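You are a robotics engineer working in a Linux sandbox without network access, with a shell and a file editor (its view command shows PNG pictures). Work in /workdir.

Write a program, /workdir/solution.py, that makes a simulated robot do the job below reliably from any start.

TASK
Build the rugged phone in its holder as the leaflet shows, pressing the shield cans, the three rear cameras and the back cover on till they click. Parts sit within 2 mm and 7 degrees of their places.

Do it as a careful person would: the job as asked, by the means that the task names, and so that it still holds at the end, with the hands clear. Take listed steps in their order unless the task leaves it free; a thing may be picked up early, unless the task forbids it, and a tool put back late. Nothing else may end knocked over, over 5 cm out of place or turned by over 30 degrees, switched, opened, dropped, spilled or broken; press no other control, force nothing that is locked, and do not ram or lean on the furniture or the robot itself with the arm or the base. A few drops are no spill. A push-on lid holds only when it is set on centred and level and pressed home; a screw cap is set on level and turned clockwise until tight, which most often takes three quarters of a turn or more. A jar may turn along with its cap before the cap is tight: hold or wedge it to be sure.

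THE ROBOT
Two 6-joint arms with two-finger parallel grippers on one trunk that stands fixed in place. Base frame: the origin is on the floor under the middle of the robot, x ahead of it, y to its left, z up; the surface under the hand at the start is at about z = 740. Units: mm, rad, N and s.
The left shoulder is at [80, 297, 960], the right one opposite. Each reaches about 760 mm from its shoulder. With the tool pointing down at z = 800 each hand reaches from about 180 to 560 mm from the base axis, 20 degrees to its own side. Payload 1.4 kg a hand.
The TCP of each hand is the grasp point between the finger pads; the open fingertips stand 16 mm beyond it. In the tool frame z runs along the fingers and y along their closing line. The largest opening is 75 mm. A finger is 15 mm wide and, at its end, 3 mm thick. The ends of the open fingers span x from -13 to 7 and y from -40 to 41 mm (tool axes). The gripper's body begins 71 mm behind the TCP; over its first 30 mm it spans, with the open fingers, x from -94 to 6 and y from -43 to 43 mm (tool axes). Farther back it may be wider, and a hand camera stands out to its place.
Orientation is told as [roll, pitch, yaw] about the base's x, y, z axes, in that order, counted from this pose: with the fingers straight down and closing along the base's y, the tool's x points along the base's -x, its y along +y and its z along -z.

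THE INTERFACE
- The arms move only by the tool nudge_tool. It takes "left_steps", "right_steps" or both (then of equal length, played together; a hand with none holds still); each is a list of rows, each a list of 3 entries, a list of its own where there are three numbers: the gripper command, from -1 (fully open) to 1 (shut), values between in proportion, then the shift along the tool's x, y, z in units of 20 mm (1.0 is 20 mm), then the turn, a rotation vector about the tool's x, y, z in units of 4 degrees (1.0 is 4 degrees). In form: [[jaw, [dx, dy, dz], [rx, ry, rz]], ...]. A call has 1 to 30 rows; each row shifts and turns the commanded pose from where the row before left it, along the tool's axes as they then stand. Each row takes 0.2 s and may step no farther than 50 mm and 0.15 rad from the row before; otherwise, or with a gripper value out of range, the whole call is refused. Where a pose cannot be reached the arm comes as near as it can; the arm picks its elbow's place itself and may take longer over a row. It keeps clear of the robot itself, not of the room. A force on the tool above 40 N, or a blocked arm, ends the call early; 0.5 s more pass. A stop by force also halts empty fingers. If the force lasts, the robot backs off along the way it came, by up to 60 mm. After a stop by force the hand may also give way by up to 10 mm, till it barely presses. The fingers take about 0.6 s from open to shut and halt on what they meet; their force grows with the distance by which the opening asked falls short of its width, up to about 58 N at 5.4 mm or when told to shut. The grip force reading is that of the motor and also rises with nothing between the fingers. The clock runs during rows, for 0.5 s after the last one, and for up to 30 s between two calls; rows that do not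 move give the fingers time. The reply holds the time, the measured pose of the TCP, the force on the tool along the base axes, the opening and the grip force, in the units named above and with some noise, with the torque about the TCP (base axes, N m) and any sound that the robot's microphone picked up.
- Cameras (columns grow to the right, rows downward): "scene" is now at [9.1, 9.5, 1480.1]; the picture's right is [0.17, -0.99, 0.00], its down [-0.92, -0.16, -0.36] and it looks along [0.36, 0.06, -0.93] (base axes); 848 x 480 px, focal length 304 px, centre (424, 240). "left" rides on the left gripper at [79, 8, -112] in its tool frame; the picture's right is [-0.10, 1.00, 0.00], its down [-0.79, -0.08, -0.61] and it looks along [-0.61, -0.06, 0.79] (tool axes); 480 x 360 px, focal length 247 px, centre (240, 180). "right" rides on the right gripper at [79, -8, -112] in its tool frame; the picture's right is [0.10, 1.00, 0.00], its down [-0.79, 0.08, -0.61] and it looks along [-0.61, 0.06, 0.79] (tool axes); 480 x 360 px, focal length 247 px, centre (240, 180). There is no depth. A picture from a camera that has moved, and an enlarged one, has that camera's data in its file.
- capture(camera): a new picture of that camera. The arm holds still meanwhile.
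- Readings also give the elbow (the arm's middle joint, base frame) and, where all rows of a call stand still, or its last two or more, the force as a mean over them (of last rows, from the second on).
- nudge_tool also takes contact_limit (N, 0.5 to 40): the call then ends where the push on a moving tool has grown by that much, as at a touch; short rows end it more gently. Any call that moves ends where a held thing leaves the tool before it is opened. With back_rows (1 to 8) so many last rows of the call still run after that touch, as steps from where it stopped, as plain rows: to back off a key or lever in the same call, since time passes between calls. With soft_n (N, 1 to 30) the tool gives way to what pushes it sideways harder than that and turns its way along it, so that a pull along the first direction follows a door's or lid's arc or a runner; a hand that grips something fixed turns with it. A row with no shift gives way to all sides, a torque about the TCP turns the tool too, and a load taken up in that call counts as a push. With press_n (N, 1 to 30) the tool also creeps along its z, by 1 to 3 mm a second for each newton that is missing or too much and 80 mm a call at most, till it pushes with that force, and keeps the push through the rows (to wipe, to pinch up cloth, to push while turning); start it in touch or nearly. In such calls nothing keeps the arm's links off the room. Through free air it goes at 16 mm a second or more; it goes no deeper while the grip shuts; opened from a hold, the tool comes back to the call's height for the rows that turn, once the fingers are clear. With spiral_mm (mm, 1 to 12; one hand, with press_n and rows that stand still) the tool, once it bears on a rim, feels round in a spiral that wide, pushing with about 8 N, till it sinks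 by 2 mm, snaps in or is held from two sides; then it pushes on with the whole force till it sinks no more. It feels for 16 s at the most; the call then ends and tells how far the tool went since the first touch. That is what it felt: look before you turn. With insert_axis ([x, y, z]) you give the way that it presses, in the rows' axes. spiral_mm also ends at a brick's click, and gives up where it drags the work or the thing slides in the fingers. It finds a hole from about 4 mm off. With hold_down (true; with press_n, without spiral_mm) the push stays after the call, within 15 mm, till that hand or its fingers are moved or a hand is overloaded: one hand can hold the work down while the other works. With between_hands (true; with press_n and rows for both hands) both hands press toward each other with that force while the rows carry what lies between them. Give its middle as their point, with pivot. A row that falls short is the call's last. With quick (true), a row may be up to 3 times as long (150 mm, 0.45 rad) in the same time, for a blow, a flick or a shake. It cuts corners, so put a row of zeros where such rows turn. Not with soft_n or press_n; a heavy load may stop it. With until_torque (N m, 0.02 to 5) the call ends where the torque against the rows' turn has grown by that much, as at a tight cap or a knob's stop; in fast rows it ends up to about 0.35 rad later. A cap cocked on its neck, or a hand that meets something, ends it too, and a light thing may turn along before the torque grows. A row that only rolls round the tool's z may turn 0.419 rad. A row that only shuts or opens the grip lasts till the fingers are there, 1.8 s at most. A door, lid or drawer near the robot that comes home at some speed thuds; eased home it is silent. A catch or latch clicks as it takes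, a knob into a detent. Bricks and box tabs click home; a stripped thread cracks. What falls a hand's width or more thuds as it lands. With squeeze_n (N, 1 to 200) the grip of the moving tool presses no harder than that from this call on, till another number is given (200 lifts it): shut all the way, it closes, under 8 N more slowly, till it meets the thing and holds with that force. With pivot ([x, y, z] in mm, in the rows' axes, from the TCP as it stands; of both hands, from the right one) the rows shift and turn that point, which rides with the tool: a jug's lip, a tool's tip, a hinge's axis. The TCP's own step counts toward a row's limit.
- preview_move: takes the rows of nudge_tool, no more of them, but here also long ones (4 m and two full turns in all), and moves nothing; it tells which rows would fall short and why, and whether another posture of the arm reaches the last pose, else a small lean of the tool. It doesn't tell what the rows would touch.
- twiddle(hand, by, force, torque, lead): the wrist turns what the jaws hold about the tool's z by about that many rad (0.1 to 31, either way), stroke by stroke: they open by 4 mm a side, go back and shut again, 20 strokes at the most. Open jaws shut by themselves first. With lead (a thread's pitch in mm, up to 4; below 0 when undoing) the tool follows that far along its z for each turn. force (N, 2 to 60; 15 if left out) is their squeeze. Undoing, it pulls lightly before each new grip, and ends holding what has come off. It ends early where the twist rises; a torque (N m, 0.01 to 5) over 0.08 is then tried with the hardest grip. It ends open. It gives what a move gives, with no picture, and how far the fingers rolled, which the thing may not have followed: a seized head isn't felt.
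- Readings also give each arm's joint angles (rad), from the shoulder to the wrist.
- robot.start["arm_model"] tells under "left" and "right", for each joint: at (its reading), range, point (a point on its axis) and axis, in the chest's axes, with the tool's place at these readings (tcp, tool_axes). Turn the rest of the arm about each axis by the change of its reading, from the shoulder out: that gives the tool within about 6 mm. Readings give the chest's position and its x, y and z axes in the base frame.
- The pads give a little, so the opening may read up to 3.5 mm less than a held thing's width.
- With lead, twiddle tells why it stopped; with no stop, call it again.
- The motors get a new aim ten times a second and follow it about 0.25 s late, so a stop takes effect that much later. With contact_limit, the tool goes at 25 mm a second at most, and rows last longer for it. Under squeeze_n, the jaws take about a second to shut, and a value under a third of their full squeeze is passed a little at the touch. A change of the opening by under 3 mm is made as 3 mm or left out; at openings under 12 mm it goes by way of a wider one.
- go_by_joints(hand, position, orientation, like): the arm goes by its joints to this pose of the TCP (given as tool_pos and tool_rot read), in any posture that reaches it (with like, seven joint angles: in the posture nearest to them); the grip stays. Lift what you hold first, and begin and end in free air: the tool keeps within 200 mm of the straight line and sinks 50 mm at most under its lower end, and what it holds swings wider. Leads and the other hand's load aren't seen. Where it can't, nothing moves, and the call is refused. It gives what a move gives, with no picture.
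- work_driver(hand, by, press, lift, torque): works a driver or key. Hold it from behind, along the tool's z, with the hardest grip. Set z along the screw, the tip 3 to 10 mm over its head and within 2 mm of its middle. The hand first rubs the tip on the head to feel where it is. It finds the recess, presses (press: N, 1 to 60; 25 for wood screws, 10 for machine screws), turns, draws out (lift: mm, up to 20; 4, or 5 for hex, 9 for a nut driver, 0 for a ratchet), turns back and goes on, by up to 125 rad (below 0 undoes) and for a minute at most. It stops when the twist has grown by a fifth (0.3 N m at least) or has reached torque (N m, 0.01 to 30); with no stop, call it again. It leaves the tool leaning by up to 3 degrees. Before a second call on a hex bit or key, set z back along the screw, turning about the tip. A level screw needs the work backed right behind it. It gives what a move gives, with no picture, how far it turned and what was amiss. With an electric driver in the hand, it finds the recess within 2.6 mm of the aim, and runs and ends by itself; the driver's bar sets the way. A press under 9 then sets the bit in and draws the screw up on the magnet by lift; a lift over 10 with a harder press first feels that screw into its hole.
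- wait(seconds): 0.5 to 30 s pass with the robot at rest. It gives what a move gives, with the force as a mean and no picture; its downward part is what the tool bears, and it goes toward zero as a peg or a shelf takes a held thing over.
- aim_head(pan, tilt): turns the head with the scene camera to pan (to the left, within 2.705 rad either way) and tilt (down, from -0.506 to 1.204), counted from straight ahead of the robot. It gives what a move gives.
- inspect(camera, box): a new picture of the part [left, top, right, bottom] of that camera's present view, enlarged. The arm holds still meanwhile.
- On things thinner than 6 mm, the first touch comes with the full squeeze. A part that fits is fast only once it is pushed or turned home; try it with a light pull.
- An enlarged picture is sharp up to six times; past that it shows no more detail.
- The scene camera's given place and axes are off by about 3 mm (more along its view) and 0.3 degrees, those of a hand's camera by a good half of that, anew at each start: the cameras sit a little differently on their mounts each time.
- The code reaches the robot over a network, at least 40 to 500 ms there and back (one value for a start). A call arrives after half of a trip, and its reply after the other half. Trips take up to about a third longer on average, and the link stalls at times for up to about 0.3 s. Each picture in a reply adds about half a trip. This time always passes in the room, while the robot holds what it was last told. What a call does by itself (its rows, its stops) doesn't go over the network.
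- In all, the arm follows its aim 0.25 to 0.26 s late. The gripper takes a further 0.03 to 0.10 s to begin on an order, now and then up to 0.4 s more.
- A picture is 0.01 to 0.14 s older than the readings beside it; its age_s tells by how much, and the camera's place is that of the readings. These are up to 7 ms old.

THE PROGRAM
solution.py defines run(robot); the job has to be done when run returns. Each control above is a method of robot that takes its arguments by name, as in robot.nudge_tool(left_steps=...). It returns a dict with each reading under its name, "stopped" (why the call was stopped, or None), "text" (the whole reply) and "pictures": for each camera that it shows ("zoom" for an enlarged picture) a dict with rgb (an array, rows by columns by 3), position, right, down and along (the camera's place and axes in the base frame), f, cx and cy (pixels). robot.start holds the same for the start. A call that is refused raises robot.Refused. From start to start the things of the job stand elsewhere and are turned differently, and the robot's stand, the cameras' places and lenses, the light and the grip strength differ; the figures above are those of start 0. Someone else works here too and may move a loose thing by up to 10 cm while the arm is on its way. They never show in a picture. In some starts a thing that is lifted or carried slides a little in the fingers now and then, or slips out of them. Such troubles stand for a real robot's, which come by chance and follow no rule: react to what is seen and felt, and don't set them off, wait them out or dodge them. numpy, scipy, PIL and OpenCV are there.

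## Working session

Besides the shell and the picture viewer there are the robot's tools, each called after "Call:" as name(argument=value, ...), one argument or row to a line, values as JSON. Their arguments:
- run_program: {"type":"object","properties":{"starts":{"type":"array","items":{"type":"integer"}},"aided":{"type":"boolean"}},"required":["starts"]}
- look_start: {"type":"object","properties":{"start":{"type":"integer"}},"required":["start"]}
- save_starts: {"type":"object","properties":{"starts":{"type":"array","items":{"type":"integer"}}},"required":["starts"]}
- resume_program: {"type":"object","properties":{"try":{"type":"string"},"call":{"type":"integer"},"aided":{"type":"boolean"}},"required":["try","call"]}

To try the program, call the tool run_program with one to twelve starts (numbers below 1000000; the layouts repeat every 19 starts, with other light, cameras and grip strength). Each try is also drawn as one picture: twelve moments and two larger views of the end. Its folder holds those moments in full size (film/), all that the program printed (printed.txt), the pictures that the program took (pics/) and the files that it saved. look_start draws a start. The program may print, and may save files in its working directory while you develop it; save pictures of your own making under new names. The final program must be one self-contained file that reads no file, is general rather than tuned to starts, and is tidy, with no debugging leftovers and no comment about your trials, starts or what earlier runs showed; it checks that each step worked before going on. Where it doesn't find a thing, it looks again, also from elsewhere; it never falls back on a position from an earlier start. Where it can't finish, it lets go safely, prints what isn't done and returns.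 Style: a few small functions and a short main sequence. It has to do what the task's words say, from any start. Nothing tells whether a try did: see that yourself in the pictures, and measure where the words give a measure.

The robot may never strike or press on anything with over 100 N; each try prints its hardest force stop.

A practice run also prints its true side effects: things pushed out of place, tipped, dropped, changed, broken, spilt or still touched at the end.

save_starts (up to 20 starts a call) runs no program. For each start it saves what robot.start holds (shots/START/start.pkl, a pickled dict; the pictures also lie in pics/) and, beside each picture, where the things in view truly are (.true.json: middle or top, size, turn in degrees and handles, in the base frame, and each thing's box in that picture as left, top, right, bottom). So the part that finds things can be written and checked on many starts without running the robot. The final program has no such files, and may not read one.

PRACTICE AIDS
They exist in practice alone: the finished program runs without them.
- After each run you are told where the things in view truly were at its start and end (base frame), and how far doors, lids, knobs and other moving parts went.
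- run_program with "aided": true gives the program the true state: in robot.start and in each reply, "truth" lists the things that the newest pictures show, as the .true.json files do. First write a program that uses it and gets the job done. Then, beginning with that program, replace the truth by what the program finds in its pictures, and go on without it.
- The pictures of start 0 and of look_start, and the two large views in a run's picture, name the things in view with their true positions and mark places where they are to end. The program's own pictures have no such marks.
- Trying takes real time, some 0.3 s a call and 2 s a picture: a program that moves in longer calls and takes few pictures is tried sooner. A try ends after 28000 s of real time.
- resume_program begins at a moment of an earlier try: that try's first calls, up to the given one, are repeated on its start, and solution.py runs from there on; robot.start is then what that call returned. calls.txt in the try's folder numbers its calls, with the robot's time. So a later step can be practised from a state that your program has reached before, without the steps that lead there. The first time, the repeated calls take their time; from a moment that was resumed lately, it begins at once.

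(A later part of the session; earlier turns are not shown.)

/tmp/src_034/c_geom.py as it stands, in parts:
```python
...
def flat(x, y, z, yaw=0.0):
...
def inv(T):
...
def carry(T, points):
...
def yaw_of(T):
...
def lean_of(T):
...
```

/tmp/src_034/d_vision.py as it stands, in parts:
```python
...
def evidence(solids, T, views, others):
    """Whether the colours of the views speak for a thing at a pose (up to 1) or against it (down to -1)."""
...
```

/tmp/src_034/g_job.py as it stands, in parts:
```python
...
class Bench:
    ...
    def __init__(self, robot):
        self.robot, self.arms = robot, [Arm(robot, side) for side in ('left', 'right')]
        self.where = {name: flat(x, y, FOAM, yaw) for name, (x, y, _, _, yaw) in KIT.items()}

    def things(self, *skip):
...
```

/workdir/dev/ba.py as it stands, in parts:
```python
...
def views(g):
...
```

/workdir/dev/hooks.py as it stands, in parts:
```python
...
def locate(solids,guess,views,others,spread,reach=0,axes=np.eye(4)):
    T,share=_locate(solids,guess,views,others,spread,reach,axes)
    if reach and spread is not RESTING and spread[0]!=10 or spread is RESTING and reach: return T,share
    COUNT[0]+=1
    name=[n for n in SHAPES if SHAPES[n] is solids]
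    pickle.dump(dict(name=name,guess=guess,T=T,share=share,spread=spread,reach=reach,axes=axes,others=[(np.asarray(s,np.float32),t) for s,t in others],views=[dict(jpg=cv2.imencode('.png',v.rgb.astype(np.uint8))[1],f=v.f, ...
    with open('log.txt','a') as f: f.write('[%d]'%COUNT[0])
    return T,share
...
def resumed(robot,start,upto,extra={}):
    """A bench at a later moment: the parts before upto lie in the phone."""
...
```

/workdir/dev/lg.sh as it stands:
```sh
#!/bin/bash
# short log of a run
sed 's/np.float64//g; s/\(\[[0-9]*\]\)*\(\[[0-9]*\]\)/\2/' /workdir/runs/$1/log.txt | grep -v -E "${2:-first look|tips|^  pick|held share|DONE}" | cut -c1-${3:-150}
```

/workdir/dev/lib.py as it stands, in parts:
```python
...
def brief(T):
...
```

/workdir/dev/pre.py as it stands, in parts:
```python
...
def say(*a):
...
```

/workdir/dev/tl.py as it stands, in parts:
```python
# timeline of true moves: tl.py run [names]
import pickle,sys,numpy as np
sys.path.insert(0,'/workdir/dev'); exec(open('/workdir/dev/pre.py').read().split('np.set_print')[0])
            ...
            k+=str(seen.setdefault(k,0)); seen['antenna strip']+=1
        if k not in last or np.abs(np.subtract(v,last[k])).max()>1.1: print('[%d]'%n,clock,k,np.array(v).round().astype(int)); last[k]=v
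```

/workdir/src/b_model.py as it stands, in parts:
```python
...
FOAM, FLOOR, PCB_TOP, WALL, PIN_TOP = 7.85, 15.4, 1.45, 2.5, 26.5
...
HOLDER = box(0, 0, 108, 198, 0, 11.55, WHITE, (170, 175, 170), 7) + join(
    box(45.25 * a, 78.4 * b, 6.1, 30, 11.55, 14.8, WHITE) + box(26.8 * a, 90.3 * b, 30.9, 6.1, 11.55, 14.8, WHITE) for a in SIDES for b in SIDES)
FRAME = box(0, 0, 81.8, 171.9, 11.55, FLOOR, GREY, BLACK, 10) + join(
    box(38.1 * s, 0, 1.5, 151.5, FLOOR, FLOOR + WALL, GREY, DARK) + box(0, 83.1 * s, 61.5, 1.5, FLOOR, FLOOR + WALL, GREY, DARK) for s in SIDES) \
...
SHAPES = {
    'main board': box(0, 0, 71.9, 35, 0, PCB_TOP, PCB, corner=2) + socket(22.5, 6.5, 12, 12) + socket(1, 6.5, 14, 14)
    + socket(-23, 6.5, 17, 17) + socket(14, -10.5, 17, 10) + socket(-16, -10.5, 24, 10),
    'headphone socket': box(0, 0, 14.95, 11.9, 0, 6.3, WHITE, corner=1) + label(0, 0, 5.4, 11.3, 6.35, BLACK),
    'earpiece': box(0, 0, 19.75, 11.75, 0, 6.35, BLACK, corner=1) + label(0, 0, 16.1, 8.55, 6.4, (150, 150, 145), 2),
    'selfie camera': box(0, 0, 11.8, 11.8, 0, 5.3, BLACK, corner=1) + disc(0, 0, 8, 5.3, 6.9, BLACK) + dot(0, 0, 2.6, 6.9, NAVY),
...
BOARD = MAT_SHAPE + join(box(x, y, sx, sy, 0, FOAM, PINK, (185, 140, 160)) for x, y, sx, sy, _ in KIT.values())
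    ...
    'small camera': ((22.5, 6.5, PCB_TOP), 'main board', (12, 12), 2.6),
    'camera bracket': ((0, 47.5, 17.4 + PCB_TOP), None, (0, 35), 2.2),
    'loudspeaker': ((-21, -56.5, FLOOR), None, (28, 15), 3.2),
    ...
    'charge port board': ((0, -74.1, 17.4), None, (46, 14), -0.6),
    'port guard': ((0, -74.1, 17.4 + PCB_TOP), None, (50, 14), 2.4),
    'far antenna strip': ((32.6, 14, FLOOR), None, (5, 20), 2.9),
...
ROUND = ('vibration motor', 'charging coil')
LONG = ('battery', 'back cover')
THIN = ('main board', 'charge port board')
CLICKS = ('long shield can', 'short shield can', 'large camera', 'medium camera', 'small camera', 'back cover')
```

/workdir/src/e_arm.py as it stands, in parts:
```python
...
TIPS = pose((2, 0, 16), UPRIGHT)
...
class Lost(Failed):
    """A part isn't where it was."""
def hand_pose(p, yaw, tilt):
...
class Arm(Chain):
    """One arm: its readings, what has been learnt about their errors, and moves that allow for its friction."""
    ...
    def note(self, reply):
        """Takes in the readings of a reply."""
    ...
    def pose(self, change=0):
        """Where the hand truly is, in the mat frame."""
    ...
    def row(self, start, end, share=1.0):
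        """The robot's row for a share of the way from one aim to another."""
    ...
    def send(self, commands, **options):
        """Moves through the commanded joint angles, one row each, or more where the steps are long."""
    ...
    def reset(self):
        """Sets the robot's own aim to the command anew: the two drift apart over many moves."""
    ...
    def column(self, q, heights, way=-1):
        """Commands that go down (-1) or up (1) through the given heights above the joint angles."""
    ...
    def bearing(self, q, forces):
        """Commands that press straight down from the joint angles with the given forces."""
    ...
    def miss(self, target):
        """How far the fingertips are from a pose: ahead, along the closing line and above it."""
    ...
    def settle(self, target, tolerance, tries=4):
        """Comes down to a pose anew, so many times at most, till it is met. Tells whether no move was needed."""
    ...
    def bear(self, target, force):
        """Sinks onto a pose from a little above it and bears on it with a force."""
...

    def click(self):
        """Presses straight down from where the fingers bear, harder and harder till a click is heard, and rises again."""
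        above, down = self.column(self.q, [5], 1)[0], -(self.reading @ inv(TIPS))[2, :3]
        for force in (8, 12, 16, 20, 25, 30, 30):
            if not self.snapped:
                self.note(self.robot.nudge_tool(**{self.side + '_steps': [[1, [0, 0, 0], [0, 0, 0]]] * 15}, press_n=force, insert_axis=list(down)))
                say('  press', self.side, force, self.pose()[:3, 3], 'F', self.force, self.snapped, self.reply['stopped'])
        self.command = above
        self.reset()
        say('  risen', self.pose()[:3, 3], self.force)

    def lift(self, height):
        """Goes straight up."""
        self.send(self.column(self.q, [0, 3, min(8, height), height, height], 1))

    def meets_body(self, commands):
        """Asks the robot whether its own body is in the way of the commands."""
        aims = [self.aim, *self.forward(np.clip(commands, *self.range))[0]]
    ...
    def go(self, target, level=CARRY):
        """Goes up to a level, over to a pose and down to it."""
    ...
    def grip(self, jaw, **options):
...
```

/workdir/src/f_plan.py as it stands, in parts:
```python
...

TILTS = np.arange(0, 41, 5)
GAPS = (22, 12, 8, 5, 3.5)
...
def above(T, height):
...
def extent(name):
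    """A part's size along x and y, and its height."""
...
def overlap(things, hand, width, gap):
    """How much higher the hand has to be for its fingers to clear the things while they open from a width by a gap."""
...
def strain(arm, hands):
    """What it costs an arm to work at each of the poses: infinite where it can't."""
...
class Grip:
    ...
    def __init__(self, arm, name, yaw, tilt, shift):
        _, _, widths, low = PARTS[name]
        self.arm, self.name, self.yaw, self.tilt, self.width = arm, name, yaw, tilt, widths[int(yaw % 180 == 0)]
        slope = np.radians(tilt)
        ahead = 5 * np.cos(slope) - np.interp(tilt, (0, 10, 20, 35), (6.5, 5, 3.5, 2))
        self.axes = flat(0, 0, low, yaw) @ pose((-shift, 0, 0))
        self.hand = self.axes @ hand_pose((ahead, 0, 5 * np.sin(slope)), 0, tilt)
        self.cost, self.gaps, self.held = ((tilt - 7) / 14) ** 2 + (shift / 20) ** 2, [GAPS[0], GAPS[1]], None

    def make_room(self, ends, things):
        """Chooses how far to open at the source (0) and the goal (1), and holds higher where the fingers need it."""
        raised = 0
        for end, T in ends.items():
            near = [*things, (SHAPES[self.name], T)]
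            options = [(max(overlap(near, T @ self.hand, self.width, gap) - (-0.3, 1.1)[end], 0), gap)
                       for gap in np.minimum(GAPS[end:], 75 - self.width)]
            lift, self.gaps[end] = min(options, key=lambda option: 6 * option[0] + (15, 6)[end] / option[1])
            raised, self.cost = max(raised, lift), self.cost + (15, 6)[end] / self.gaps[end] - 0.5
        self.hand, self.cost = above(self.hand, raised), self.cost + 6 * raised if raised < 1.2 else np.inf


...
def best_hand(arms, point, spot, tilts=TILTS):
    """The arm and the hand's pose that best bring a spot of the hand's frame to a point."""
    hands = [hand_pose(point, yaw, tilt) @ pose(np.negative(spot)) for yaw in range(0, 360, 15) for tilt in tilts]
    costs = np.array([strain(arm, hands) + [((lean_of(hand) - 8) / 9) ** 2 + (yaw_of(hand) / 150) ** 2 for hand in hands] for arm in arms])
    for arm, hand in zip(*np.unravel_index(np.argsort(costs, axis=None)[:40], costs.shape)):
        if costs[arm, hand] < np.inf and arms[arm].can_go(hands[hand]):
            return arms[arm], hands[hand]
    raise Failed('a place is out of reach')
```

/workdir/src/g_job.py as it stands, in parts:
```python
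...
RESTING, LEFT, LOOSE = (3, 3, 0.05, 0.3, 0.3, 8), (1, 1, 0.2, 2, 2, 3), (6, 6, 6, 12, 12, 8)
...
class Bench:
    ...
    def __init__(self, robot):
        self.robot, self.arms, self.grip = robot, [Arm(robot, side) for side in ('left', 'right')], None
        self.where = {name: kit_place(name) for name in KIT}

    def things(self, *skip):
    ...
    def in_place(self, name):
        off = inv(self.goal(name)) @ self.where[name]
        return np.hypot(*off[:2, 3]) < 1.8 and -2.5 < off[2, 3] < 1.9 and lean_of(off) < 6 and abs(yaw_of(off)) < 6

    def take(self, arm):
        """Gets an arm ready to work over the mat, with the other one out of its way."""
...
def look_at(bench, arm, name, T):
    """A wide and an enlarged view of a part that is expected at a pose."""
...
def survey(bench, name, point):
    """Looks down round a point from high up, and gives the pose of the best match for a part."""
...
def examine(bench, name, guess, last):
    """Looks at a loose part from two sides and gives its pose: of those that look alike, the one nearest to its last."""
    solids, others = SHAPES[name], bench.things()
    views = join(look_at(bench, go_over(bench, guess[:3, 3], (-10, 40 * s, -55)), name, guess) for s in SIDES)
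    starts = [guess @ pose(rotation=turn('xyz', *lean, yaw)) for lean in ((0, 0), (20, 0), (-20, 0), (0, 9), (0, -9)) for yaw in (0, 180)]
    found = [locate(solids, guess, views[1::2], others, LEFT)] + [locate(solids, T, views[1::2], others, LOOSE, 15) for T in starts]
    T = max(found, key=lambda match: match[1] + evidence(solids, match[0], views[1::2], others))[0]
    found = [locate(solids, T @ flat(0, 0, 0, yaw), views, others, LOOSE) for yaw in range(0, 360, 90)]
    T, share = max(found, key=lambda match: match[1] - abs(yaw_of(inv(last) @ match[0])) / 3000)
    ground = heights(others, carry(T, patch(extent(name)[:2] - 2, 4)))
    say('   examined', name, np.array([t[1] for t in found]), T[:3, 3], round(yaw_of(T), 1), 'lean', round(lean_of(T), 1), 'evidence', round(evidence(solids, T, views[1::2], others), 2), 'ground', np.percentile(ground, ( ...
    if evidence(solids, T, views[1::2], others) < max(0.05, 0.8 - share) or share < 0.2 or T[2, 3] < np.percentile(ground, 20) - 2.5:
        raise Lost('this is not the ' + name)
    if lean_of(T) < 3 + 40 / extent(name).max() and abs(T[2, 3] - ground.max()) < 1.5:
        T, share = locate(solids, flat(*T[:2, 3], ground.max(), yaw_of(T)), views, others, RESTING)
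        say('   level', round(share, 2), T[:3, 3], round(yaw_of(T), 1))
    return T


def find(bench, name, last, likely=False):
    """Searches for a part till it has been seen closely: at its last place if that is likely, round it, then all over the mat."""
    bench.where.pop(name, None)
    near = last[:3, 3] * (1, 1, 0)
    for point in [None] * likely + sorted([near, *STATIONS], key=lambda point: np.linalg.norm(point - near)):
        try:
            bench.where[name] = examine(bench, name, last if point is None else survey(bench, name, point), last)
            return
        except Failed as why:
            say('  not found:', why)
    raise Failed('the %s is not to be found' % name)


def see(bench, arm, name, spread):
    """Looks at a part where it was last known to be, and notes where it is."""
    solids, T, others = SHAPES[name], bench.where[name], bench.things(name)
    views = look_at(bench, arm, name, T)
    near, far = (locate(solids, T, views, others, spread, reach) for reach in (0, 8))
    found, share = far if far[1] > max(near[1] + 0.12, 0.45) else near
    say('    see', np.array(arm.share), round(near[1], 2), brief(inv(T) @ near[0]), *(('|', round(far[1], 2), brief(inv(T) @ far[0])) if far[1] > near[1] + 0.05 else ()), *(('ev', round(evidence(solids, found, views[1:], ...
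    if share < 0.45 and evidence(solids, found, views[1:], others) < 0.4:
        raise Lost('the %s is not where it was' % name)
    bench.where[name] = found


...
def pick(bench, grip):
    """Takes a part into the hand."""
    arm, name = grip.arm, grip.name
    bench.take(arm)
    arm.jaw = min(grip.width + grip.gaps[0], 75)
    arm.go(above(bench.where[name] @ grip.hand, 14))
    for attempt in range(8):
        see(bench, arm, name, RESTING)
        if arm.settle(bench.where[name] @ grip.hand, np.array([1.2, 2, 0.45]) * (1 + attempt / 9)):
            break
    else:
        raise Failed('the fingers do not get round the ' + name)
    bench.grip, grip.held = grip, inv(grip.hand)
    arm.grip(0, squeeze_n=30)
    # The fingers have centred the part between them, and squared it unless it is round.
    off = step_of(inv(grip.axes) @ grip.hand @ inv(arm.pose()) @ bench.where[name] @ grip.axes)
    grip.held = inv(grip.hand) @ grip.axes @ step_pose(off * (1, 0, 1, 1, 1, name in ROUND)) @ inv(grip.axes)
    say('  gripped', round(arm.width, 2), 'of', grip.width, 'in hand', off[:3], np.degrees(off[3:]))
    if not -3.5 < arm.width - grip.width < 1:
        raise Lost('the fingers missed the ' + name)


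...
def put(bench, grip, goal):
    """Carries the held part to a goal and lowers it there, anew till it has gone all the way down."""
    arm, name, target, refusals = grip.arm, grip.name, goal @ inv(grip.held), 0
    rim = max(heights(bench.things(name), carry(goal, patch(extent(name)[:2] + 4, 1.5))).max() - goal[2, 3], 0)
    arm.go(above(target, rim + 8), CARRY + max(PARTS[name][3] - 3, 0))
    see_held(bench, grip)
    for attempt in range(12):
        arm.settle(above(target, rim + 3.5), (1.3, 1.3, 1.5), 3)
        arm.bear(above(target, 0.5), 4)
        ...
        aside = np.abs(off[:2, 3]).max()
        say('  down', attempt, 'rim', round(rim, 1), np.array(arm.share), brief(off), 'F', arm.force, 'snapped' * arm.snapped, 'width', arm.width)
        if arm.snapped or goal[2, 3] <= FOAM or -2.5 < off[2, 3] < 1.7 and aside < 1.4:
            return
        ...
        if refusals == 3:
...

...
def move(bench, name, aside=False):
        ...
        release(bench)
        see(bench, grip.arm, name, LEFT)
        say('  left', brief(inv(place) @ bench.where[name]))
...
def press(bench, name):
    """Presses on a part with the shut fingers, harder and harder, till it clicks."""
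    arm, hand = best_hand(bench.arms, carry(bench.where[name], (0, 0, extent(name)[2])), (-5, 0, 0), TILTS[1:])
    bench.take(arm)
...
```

```bash
cd /workdir && dev/lg.sh 039_start31 'tips|first look|DONE|  press|risen|  on |settle' 150 > /tmp/l.txt; sed -n '/^main board/,/^headphone/p' /tmp/l.txt; sed -n '/^small camera/,/^camera br/p' /tmp/l.txt;  sed -n '/^far ant/,$p' /tmp/l.txt | head -24; python3 dev/tl.py 039_start31 "main b" "small c"
```

```text
main board left 0 10 cost 0.23 [(22.0), (12.0)]  clock 81.4
[17]    see [0.71 0.7 ] 0.72 [-0.04  0.02 -0.01] [-0.1  0.1 -0. ]
[18]    see [0.72 0.7 ] 0.7 [0.08 0.09 0.02] [-0.1 -0.2 -0. ]
  gripped 34.0 of 35 in hand [0.63 0.53 0.94] [-0.05 -0.2   0.05]
  down 0 rim 7.9 [0.79 0.74] [1.17 1.74 9.43] [-0.5 -0.3  0.1] F [-2.1  0.9  7.9]  width 34.0
  down 1 rim 7.9 [0.79 0.73] [0.58 0.27 2.14] [-0.2 -0.2 -0.1] F [-6.7  0.8  6.7]  width 34.0
  down 2 rim 7.9 [0.79 0.72] [0.61 0.36 2.02] [-0.1 -0.  -0.1] F [-2.9 -0.2  6.4]  width 34.0
  down 3 rim 7.9 [0.8  0.73] [ 0.35 -0.35  2.1 ] [-0.1 -0.1 -0. ] F [-4.2 -0.3  5.1]  width 34.0
FAILED main board the main board does not seat [('left', 34.0), ('right', 75.1)] True
  laying aside main board 0 [  3.   160.     7.85]
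  down 0 rim 0.0 [0.69 0.58] [ 0.25 -0.02  0.33] [-0.2 -0.1 -0.1] F [-2.5 -0.5  5.6]  width 34.0
[23]   examined main board [0.77 0.12 0.14 0.09] [  2.14 159.83   7.8 ] -0.3 lean 0.2 evidence 0.22 ground [0.   7.85]
[24]   level 0.77 [  2.12 159.83   7.83] -0.3
AGAIN main board [  2.12 112.33  -9.67] [-0.1 -0.1 -0.3]
main board left 0 10 cost 0.23 [(22.0), (12.0)]  clock 189.9
[25]    see [0.68 0.67] 0.72 [0.05 0.08 0.02] [-0.1  0.  -0.1]
[26]    see [0.72 0.71] 0.69 [-0.09  0.15  0.01] [-0.1  0.   0. ]
[27]    see [0.72 0.71] 0.69 [ 0.01 -0.23  0.02] [-0.  -0.2 -0.1]
  gripped 34.0 of 35 in hand [-0.78 -0.36  0.75] [-0.13 -0.14  0.  ]
  down 0 rim 7.9 [0.8  0.73] [-0.52  0.36  1.67] [-0.2 -0.1  0.1] F [-3.4  0.5  5.9]  width 34.0
[28]    see [0.82 0.76] 0.64 [-0.8   0.05 -0.55] [ 0.2  0.6 -0. ]
  left [-1.32  0.4   1.12] [0.  0.5 0.1]
headphone socket left 0 25 cost 1.83 [(22.0), 12] ('via', array([  0., 200.,   0.]), (0.0)) clock 258.5
small camera left 0 15 cost 1.21 [(22.0), (5.0)]  clock 788.7
[58]    see [0.67 0.67] 0.59 [ 0.18 -0.2   0.  ] [ 0.  -0.1 -0.1]
[59]    see [0.64 0.65] 0.55 [0.02 0.07 0.  ] [ 0. -0.  0.]
  gripped 11.1 of 12 in hand [-0.26 -0.04  0.36] [ 0.19  0.14 -0.09]
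  down 0 rim 1.4 [0.63 0.54] [1.19 0.23 0.11] [-0.3 -0.3 -0.2] F [-4.5  0.4  4.5]  width 11.1
[60]    see [0.63 0.54] 0.55 [ 0.65 -0.12  0.07] [ 0.3 -2.1 -0.3]
  left [1.84 0.1  0.19] [-0.  -2.4 -0.6]
FAILED small camera the small camera lies amiss [('left', 17.0), ('right', 75.1)] False
[65]   examined small camera [0.47 0.47 0.47 0.47] [21.46 55.43 21.62] 0.5 lean 5.6 evidence 0.09 ground [19.89 19.97]
  not found: this is not the small camera
[66]  search small camera [23.03 54.53  0.  ] 0.411 [36.88 54.53  0.  ] 174
[71]   examined small camera [0.51 0.52 0.51 0.52] [21.22 54.53 21.47] -1.3 lean 0.4 evidence 0.08 ground [19.89 19.97]
  not found: this is not the small camera
[72]  search small camera [ 0 90  0] 0.422 [38.46 52.31  0.  ] 174
[77]   examined small camera [0.62 0.58 0.58 0.59] [21.4  54.54 21.36] -0.9 lean 1.3 evidence 0.2 ground [19.89 19.97]
[78]   level 0.52 [22.32 54.83 19.97] -1.2
camera bracket left 180 10 cost 0.23 [(22.0), 12] ('via', array([-160.,  240.,    0.]), (105.00000000000001)) clock 944.4
far antenna strip right 90 5 cost 0.2 [(22.0), 12] ('via', array([ -60., -220.,    0.]), (0.0)) clock 1687.7
[127]    see [0.94 0.92] 0.84 [-0.22  0.63 -0.  ] [-0. -0.  0.]
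[128]    see [0.93 0.91] 0.92 [ 0.13 -0.04 -0.  ] [-0.  0. -0.]
  gripped 3.8 of 5 in hand [ 0.11 -0.22 -0.06] [ 0.03  0.19 -0.  ]
  down 0 rim 0.0 [0.91 0.9 ] [-0.42 -0.08 -0.78] [ 0.2  0.1 -0.2] F [-0.6 -1.1  4.9]  width 3.8
[129]    see [0.9 0.9] 0.89 [-0.23  0.8   0.04] [-0.1  0.  -0.3]
  left [-0.65  0.72 -0.74] [ 0.1  0.1 -0.5]
AGAIN far antenna strip [ -93.25 -233.28  -16.14] [ 0.1  0.1 -0.5]
far antenna strip left 270 35 cost 8.26 [(22.0), (12.0)]  clock 1780.0
[130]    see [0.7 0.7] 0.46 [-0.32 -0.96 -0.  ] [ 0.  -0.   0.5] | 0.8 [-0.29 -2.43 -0.  ] [ 0.  -0.   0.6]
[131]    see [0.66 0.64] 0.22 [ 0.06 -0.35  0.  ] [-0.   0.  -0.6] ev -0.07
FAILED far antenna strip the far antenna strip is not where it was [('left', 25.9), ('right', 17.0)] False
[136]   examined far antenna strip [0.97 0.04 0.97 0.04] [ -60.54 -219.95    0.43] -0.4 lean 2.2 evidence 0.26 ground [0. 0.]
[137]   level 0.92 [ -60.44 -219.98    0.03] -0.3
AGAIN far antenna strip [ -93.04 -233.98  -15.37] [ 0.  -0.2 -0.3]
far antenna strip left 270 35 cost 8.34 [(22.0), (12.0)]  clock 1861.9
[138]    see [0.7 0.7] 0.68 [-0.26 -0.15 -0.  ] [0.  0.  0.9]
[139]    see [0.65 0.63] 0.25 [-0.2  -0.34 -0.  ] [ 0.  0. -1.] ev -0.08
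FAILED far antenna strip the far antenna strip is not where it was [('left', 25.9), ('right', 75.1)] False
[144]   examined far antenna strip [0.97 0.03 0.97 0.03] [ -60.55 -219.9     0.47] -0.3 lean 2.2 evidence 0.25 ground [0. 0.]
[145]   level 0.88 [ -60.44 -219.97    0.02] -0.3
AGAIN far antenna strip [ -93.04 -233.97  -15.38] [-0.  -0.2 -0.3]
far antenna strip left 270 35 cost 8.37 [(22.0), (12.0)]  clock 1919.0
[146]    see [0.72 0.72] 0.69 [-0.27 -0.23 -0.  ] [0. 0. 1.]
[0] None main board [  3 160  10   0   0]
[18] None main board [-2 49 35  0  1]
[18] None main board [ 0 49 28  0  0]
[18] None main board [ 0 48 21  0  0]
[18] None main board [  2 160  15   0   0]
[18] None main board [  2 160  10   0   0]
[27] None main board [ 2 48 37  0  0]
[27] None main board [-1 48 21  0  0]
[57] None main board [ 1 48 20  0  0]
```

```bash
cd /workdir && sed -i 's/\.max()>1\.1:/.max()>float(os.environ.get("TH",1.1)):/; s/^import pickle,sys/import os,pickle,sys/' dev/tl.py; for r in 22 38 31; do TH=0.5 python3 dev/tl.py 039_start$r "large c" "long s" "main b"| awk '{k=$3" "$4; z=$0; sub(/.*\[/,"",z); sub(/\]/,"",z); split(z,a," "); if (a[3]!=l[k] && a[2]<100) {printf "%s %s z=%s; ", $1,$3,a[3]}; l[k]=a[3]}'; echo; done; grep -h -A12 "^large camera\|^long shield" runs/039_start{22,38}/log.txt | grep -E "^l|down|left" | cut -c1-110; grep -h "  press" runs/039_start{22,38,31}/log.txt | awk '{printf "%s:%s%s ", $3, ($0~/True/)?"*":"", ""}'
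```

```text
[18] main z=34; [18] main z=20; [32] long z=33; [32] long z=23; [33] long z=22; 
[18] main z=37; [18] main z=29; [18] main z=20; [30] long z=33; [30] long z=23; [31] long z=22; [39] large z=24; 
[18] main z=35; [18] main z=28; [18] main z=21; [27] main z=37; [27] main z=21; [27] main z=20; [45] long z=34; [45] long z=23; [46] long z=22; [83] long z=21; [83] long z=22; 
long shield can left 0 5 cost 0.2 [np.float64(22.0), np.float64(12.0)]  clock 283.6
large camera left 270 5 cost 0.2 [np.float64(22.0), np.float64(12.0)]  clock 439.4
long shield can left 0 5 cost 0.2 [np.float64(22.0), np.float64(12.0)]  clock 262.4
  down 0 rim 2.5 [0.78 0.69] [-0.05  0.11  0.82] [-0.2  0.   0. ] F [ 1.6 -1.6  5.1]  width 9.0
  left [0.32 0.13 0.86] [ 1.7 -1.3  0.4]
large camera left 270 5 cost 0.2 [np.float64(22.0), np.float64(12.0)]  clock 371.4
8: 12:* 8:* 8: 12:* 8: 12:* 8: 12:* 8: 12:* 8:* 8: 12: 16:* 8: 12:* 8: 12:* 8:* 8:* 8: 12: 16: 20:* 8: 12:* 
```

```bash
cd /workdir && sed -i 's/if reach and spread is not RESTING and spread\[0\]!=10 or spread is RESTING and reach: return/if reach: return/' dev/hooks.py; python3 dev/show.py 039_start31 130 131 60 65 -e
```

```text
(no output)
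```

View /workdir/v/a.png

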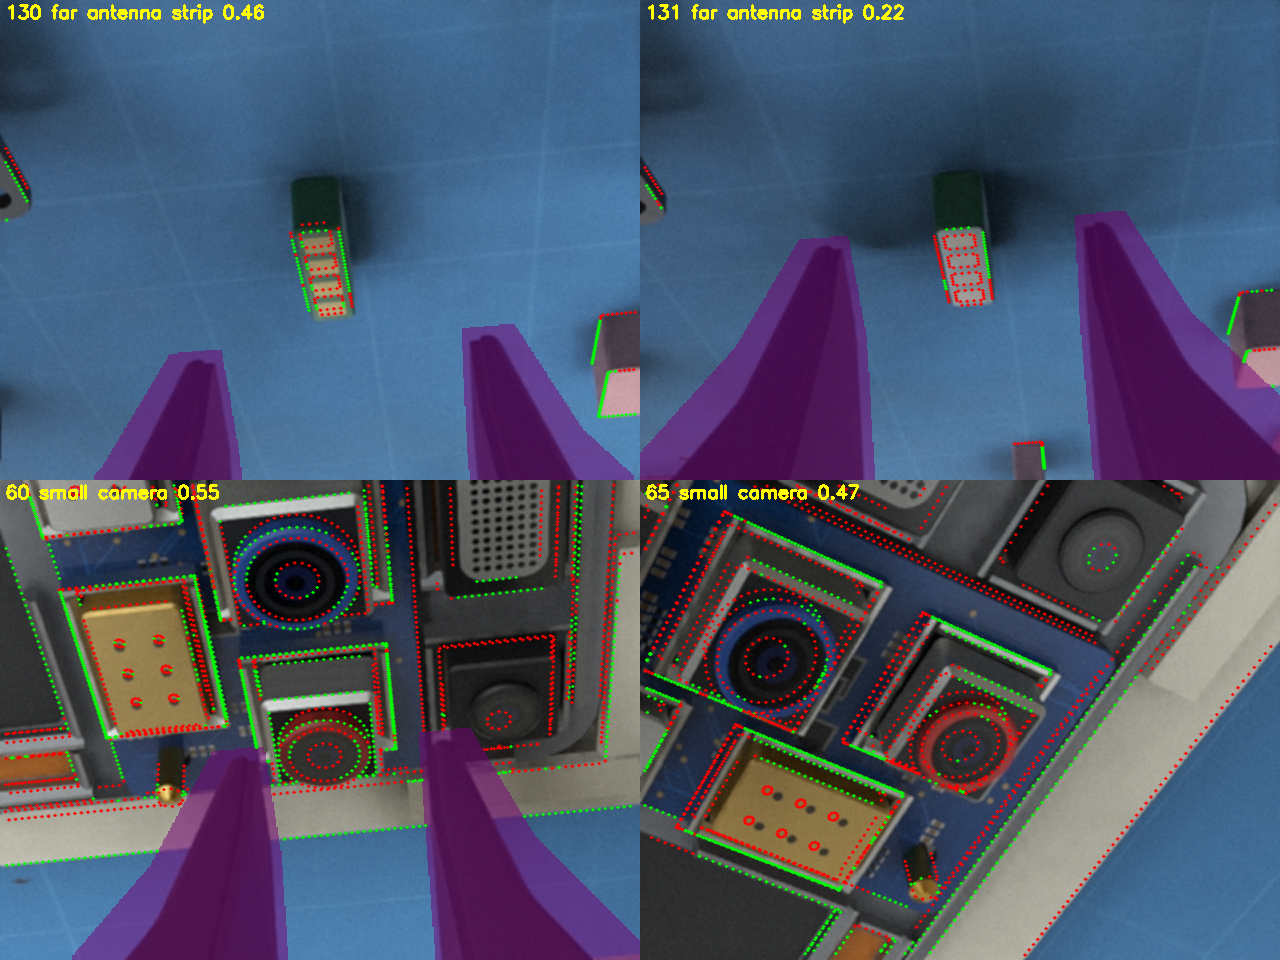

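```bash
cd /workdir && python3 - <<'E'
def sub(f,a,b):
    s=open(f).read(); assert s.count(a)==1,(f,a,s.count(a)); open(f,'w').write(s.replace(a,b))
def between(f,a,b,new):
    s=open(f).read(); i=s.index(a); j=s.index(b,i) if b else len(s); open(f,'w').write(s[:i]+new+s[j:])
f='src/b_model.py'
sub(f,"17.4 + PCB_TOP), None, (0, 35), 2.2)","17.4 + PCB_TOP), None, (0, 35), 3.4)")
sub(f,"(50, 14), 2.4)","(50, 14), 3.4)")
sub(f,"LONG = (","FIRM = (BOARD, HOLDER, FRAME, SHAPES['main board'])\nLONG = (")
f='src/f_plan.py'
sub(f,"TILTS = np.arange(0, 41, 5)","TILTS = np.arange(-30, 41, 5)")
between(f,"        slope = np.radians(tilt)","        self.cost, self.gaps","""        # The fingertips' lowest corner, and how far from the part's middle it goes for the pads to bear evenly.
        corner, ahead = (-5, -np.interp(tilt, (0, 10, 20, 35), (6.5, 5, 3.5, 2))) if tilt >= 0 else (8, 7 + 0.28 * tilt)
        self.axes = flat(0, 0, low, yaw) @ pose((-shift, 0, 0))
        self.hand = self.axes @ hand_pose((ahead, 0, 0), 0, tilt) @ pose((-corner, 0, 0))
""")
between(f,"            near = [*things","            lift, self.gaps","""            # At the goal the fingers may come to rest on firm things; else they have to clear everything.
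            near = [(solids, above(at, -1.1 if end and any(solids is firm for firm in FIRM) else 0.3))
                    for solids, at in (*things, (SHAPES[self.name], T))]
            options = [(max(overlap(near, T @ self.hand, self.width, gap - 2 * end), 0), gap) for gap in np.minimum(GAPS[end:], 75 - self.width)]
""")
between(f,"    hands = [hand_pose(point, yaw, tilt)","    for arm, hand in zip","""    turns = np.array([(yaw, tilt) for yaw in range(-180, 180, 15) for tilt in tilts])
    hands = [hand_pose(point, yaw, tilt) @ pose(np.negative(spot)) for yaw, tilt in turns]
    costs = np.array([strain(arm, hands) + (((turns - (0, 8)) / (150, 9)) ** 2).sum(1) for arm in arms])
""")
f='src/e_arm.py'
between(f,"    def click(self","    def lift(self",'''    def click(self):
        """Presses straight down from where the fingers bear, harder and harder till a click is heard, and rises again."""
        q, start, down = self.q, self.reading[:3, 3], -(self.reading @ inv(TIPS))[2, :3]
        with suppress(Stopped):
            for force in (7, 10, 13, 16, 19, 22, 26, 30, 30):
                if self.snapped or np.linalg.norm(self.reading[:3, 3] - start) > 4 + force / 8:
                    break
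                if force < 25:
                    self.send(self.bearing(q, force - np.array([2, 1, 0, 0, 0])))
                else:
                    self.note(self.robot.nudge_tool(**{self.side + '_steps': [self.row(self.aim, self.aim)] * 15}, press_n=force, insert_axis=list(down)))
                say('  press', self.side, force, self.reading[:3, 3] - start, 'F', self.force, self.snapped, self.reply['stopped'])
        self.command = self.column(q, [5], 1)[0]
        self.reset()
        say('  risen', self.reading[:3, 3] - start, self.force)

''')
f='src/g_job.py'
sub(f,"self.robot, self.arms, self.grip = robot, [Arm(robot, side) for side in ('left', 'right')], None\n",
      "self.robot, self.arms = robot, [Arm(robot, side) for side in ('left', 'right')]\n        self.grip = self.just_found = None\n")
sub(f,"-2.5 < off[2, 3] < 1.9 and","-2.5 < off[2, 3] < 1.9 + (name in CLICKS) and")
sub(f,"""    if evidence(solids, T, views[1::2], others) < max(0.05, 0.8 - share) or share < 0.2 or T[2, 3] < np.percentile(ground, 20) - 2.5:
""","""    needed = 0.5 if np.linalg.norm((T - last)[:3, 3]) < 5 else 0.8
    if evidence(solids, T, views[1::2], others) < max(0.03, needed - share) or share < 0.2 or T[2, 3] < np.percentile(ground, 20) - 2.5:
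""")
sub(f,"""survey(bench, name, point), last)
""","""survey(bench, name, point), last)
            bench.just_found = name
""")
sub(f,'''"""Looks at a part where it was last known to be, and notes where it is."""''','''"""Looks at a part where it was last known to be. Tells whether it is there, and notes just where."""''')
sub(f,"for reach in (0, 8))","for reach in (0, 5))")
sub(f,"""    if share < 0.45 and evidence(solids, found, views[1:], others) < 0.4:
        raise Lost('the %s is not where it was' % name)
    bench.where[name] = found
""","""    there = share > 0.45 or evidence(solids, found, views[1:], others) > 0.4
    bench.where[name] = found if there else T
    return there
""")
sub(f,"""    for attempt in range(8):
        see(bench, arm, name, RESTING)
""","""    sure, bench.just_found = bench.just_found == name, None
    for attempt in range(8):
        if not (see(bench, arm, name, RESTING) or attempt or sure):
            raise Lost('the %s is not where it was' % name)
""")
sub(f,"""    arm.go(above(target, rim + 8)""","""    seated = 2.3 if name in CLICKS else max(overlap(bench.things(name), target, grip.width, 0) + 1, 1.7)
    arm.go(above(target, rim + 8)""")
sub(f,"-2.5 < off[2, 3] < 1.7 and aside","-2.5 < off[2, 3] < seated and aside")
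sub(f,"'rim', round(rim, 1),","'rim', round(rim, 1), round(seated, 1),")
between(f,"        see(bench, grip.arm, name, LEFT)","    except Failed as why:\n        say('FAILED'","""        # Let go, a part sinks to its seat; one that has yet to click stays a little above it.
        T, fitted = bench.where[name], place[2, 3] > FOAM
        bench.where[name] = flat(*T[:2, 3], place[2, 3] + 1.2 * (fitted and name in CLICKS and not grip.arm.snapped), yaw_of(T))
        if not see(bench, grip.arm, name, LEFT) or fitted and not bench.in_place(name):
            say('  left', brief(inv(place) @ bench.where[name]))
            raise Lost('the %s lies amiss' % name)
        say('  left', brief(inv(place) @ bench.where[name]))
""")
sub(f,"TILTS[1:])","TILTS[TILTS > 0])")
E
cat > dev/e20.py <<'E'
def run(robot):
    bench=resumed(robot,20,'camera bracket')
    for name,side in (('small camera',1),('small camera',0),('short shield can',1),('large camera',0)):
        arms=bench.arms; 
        arm, hand = best_hand([arms[side]], carry(bench.where[name], (0, 0, extent(name)[2])), (-5, 0, 0), TILTS[TILTS > 0])
        say(name,arm.side,yaw_of(hand),lean_of(hand))
        bench.take(arm); arm.jaw=0; arm.snapped=False
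        arm.go(above(hand, 10))
        look_at(bench, arm, name, bench.where[name])
        arm.settle(above(hand, 4), (1.5, 1.5, 1.5), 3)
        arm.bear(hand, 3); say('  on', arm.miss(hand))
        arm.click()
E
dev/mk.sh e20; grep -n "go_by_joints" runs/039_start20/calls.txt | awk -F: '$1>670 && $1<720'; grep -n "small camera\|bracket left" runs/039_start20/log.txt | tail -3; sed -n 690,712p runs/039_start20/calls.txt | tr '\n' ';'
```

```text
689:689 1277.5 s go_by_joints
703:703 1296.0 s go_by_joints
714:714 1324.1 s go_by_joints
716:716 1327.7 s go_by_joints
346:small camera right 0 35 cost 7.2 [np.float64(5.0), np.float64(5.0)]  clock 1232.5
379:DONE small camera 1618
380:camera bracket left 180 5 cost 10.03 [np.float64(3.5), 12] ('via', array([-160.,  240.,    0.]), np.float64(75.0)) clock 899.8
690 1280.1 s nudge_tool;691 1280.1 s capture;692 1280.5 s inspect;693 1284.2 s nudge_tool;694 1287.2 s nudge_tool;695 1287.2 s capture;696 1287.6 s inspect;697 1289.5 s nudge_tool;698 1290.6 s nudge_tool;699 1292.2 s nudge_tool;700 1292.2 s capture;701 1292.6 s inspect;702 1295.2 s nudge_tool;703 1296.0 s go_by_joints;704 1299.5 s nudge_tool;705 1299.6 s capture;706 1299.9 s inspect;707 1303.6 s nudge_tool;708 1306.6 s nudge_tool;709 1309.6 s nudge_tool;710 1312.5 s nudge_tool;711 1316.1 s nudge_tool;712 1319.7 s nudge_tool;
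```

```bash
cd /workdir && ls -la src dev | head -100 && wc -l src/*.py && cat dev/mk.sh
```

```text
dev:
total 418996
drwxr-xr-x 2 agent agent      4096 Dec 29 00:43 .
drwxr-xr-x 9 agent agent      4096 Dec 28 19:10 ..
-rw-r--r-- 1 agent agent      6069 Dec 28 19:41 P.json
-rw-r--r-- 1 agent agent 219379284 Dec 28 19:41 ba.pkl
-rw-r--r-- 1 agent agent      4893 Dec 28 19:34 ba.py
-rw-r--r-- 1 agent agent      1802 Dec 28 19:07 base.py
-rw-r--r-- 1 agent agent       872 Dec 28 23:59 brt.pkl
-rw-r--r-- 1 agent agent       399 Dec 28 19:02 e1.py
-rw-r--r-- 1 agent agent       786 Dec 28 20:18 e10.py
-rw-r--r-- 1 agent agent       864 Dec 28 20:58 e11.py
-rw-r--r-- 1 agent agent       829 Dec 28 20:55 e12.py
-rw-r--r-- 1 agent agent       659 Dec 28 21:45 e13.py
-rw-r--r-- 1 agent agent       433 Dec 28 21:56 e14.py
-rw-r--r-- 1 agent agent       619 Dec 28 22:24 e15.py
-rw-r--r-- 1 agent agent      1374 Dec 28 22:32 e16.py
-rw-r--r-- 1 agent agent      1776 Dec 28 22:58 e17.py
-rw-r--r-- 1 agent agent        93 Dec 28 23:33 e18.py
-rw-r--r-- 1 agent agent      1341 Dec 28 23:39 e19.py
-rw-r--r-- 1 agent agent       658 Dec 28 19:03 e2.py
-rw-r--r-- 1 agent agent       639 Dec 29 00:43 e20.py
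-rw-r--r-- 1 agent agent       666 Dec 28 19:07 e3.py
-rw-r--r-- 1 agent agent      1690 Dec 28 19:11 e4.py
-rw-r--r-- 1 agent agent      1543 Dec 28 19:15 e5.py
-rw-r--r-- 1 agent agent      1708 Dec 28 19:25 e6.py
-rw-r--r-- 1 agent agent      2242 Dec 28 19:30 e7.py
-rw-r--r-- 1 agent agent      2377 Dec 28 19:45 e8.py
-rw-r--r-- 1 agent agent      2467 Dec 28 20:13 e9.py
-rwxr-xr-x 1 agent agent       330 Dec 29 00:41 ev.sh
-rw-r--r-- 1 agent agent  67748575 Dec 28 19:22 fr10.pkl
-rw-r--r-- 1 agent agent  67739126 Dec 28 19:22 fr3.pkl
-rw-r--r-- 1 agent agent      5066 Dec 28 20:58 g_old.py
-rw-r--r-- 1 agent agent      6698 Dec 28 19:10 groups.pkl
-rw-r--r-- 1 agent agent      2999 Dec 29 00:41 hooks.py
-rw-r--r-- 1 agent agent      2050 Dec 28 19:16 kin.py
-rwxr-xr-x 1 agent agent       198 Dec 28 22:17 lg.sh
-rw-r--r-- 1 agent agent      2681 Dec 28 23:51 lib.py
-rw-r--r-- 1 agent agent  39517401 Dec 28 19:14 log10.pkl
-rw-r--r-- 1 agent agent  34315348 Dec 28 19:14 log3.pkl
-rwxr-xr-x 1 agent agent        92 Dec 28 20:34 mk.sh
-rw-r--r-- 1 agent agent      9127 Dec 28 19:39 model_t.py
-rw-r--r-- 1 agent agent       560 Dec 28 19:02 mont.py
-rw-r--r-- 1 agent agent         0 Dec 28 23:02 none.py
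-rw-r--r-- 1 agent agent       858 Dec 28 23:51 pre.py
-rw-r--r-- 1 agent agent      2089 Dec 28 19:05 reach.py
-rw-r--r-- 1 agent agent       446 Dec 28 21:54 s2.py
-rw-r--r-- 1 agent agent      1107 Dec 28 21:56 show.py
-rw-r--r-- 1 agent agent      1048 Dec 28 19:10 t1.py
-rw-r--r-- 1 agent agent       697 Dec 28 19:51 t10.py
-rw-r--r-- 1 agent agent       868 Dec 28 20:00 t11.py
-rw-r--r-- 1 agent agent      1185 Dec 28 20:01 t12.py
-rw-r--r-- 1 agent agent       855 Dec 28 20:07 t13.py
-rw-r--r-- 1 agent agent       581 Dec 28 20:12 t14.py
-rw-r--r-- 1 agent agent      2439 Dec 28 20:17 t15.py
-rw-r--r-- 1 agent agent       751 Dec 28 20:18 t16.py
-rw-r--r-- 1 agent agent      1732 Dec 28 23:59 t17.py
-rw-r--r-- 1 agent agent       451 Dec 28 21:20 t18.py
-rw-r--r-- 1 agent agent       431 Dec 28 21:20 t19.py
-rw-r--r-- 1 agent agent       887 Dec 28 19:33 t2.py
-rw-r--r-- 1 agent agent       432 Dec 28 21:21 t20.py
-rw-r--r-- 1 agent agent       446 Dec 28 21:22 t21.py
-rw-r--r-- 1 agent agent       507 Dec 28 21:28 t22.py
-rw-r--r-- 1 agent agent       406 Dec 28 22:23 t23.py
-rw-r--r-- 1 agent agent       650 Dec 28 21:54 t24.py
-rw-r--r-- 1 agent agent      1138 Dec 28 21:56 t25.py
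-rw-r--r-- 1 agent agent       855 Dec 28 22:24 t26.py
-rw-r--r-- 1 agent agent       792 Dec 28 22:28 t27.py
-rw-r--r-- 1 agent agent       717 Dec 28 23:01 t28.py
-rw-r--r-- 1 agent agent       923 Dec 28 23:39 t29.py
-rw-r--r-- 1 agent agent      2095 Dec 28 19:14 t3.py
-rw-r--r-- 1 agent agent      1375 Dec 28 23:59 t30.py
-rw-r--r-- 1 agent agent       574 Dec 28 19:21 t4.py
-rw-r--r-- 1 agent agent      2035 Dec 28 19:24 t5.py
-rw-r--r-- 1 agent agent      1528 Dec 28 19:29 t6.py
-rw-r--r-- 1 agent agent       896 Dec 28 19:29 t7.py
-rw-r--r-- 1 agent agent       606 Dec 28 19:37 t8.py
-rw-r--r-- 1 agent agent       614 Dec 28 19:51 t9.py
-rw-r--r-- 1 agent agent     11362 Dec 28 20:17 tips.pkl
-rw-r--r-- 1 agent agent       853 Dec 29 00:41 tl.py
-rw-r--r-- 1 agent agent      1619 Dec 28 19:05 tools.py
-rw-r--r-- 1 agent agent      1497 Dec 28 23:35 tr.py

src:
total 92
drwxr-xr-x 2 agent agent  4096 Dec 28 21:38 .
drwxr-xr-x 9 agent agent  4096 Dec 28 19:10 ..
-rw-r--r-- 1 agent agent   109 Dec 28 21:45 a_head.py
-rw-r--r-- 1 agent agent  9383 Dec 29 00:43 b_model.py
-rw-r--r-- 1 agent agent   960 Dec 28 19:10 c_geom.py
-rw-r--r-- 1 agent agent 16540 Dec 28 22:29 d_vision.py
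-rw-r--r-- 1 agent agent 19621 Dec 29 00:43 e_arm.py
-rw-r--r-- 1 agent agent  8160 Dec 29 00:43 f_plan.py
-rw-r--r-- 1 agent agent 15686 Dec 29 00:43 g_job.py
    6 src/a_head.py
  144 src/b_model.py
   44 src/c_geom.py
  303 src/d_vision.py
  361 src/e_arm.py
  145 src/f_plan.py
  325 src/g_job.py
 1328 total
#!/bin/bash
cd /workdir; cat src/[a-x]_*.py dev/pre.py dev/hooks.py dev/$1.py > solution.py
```

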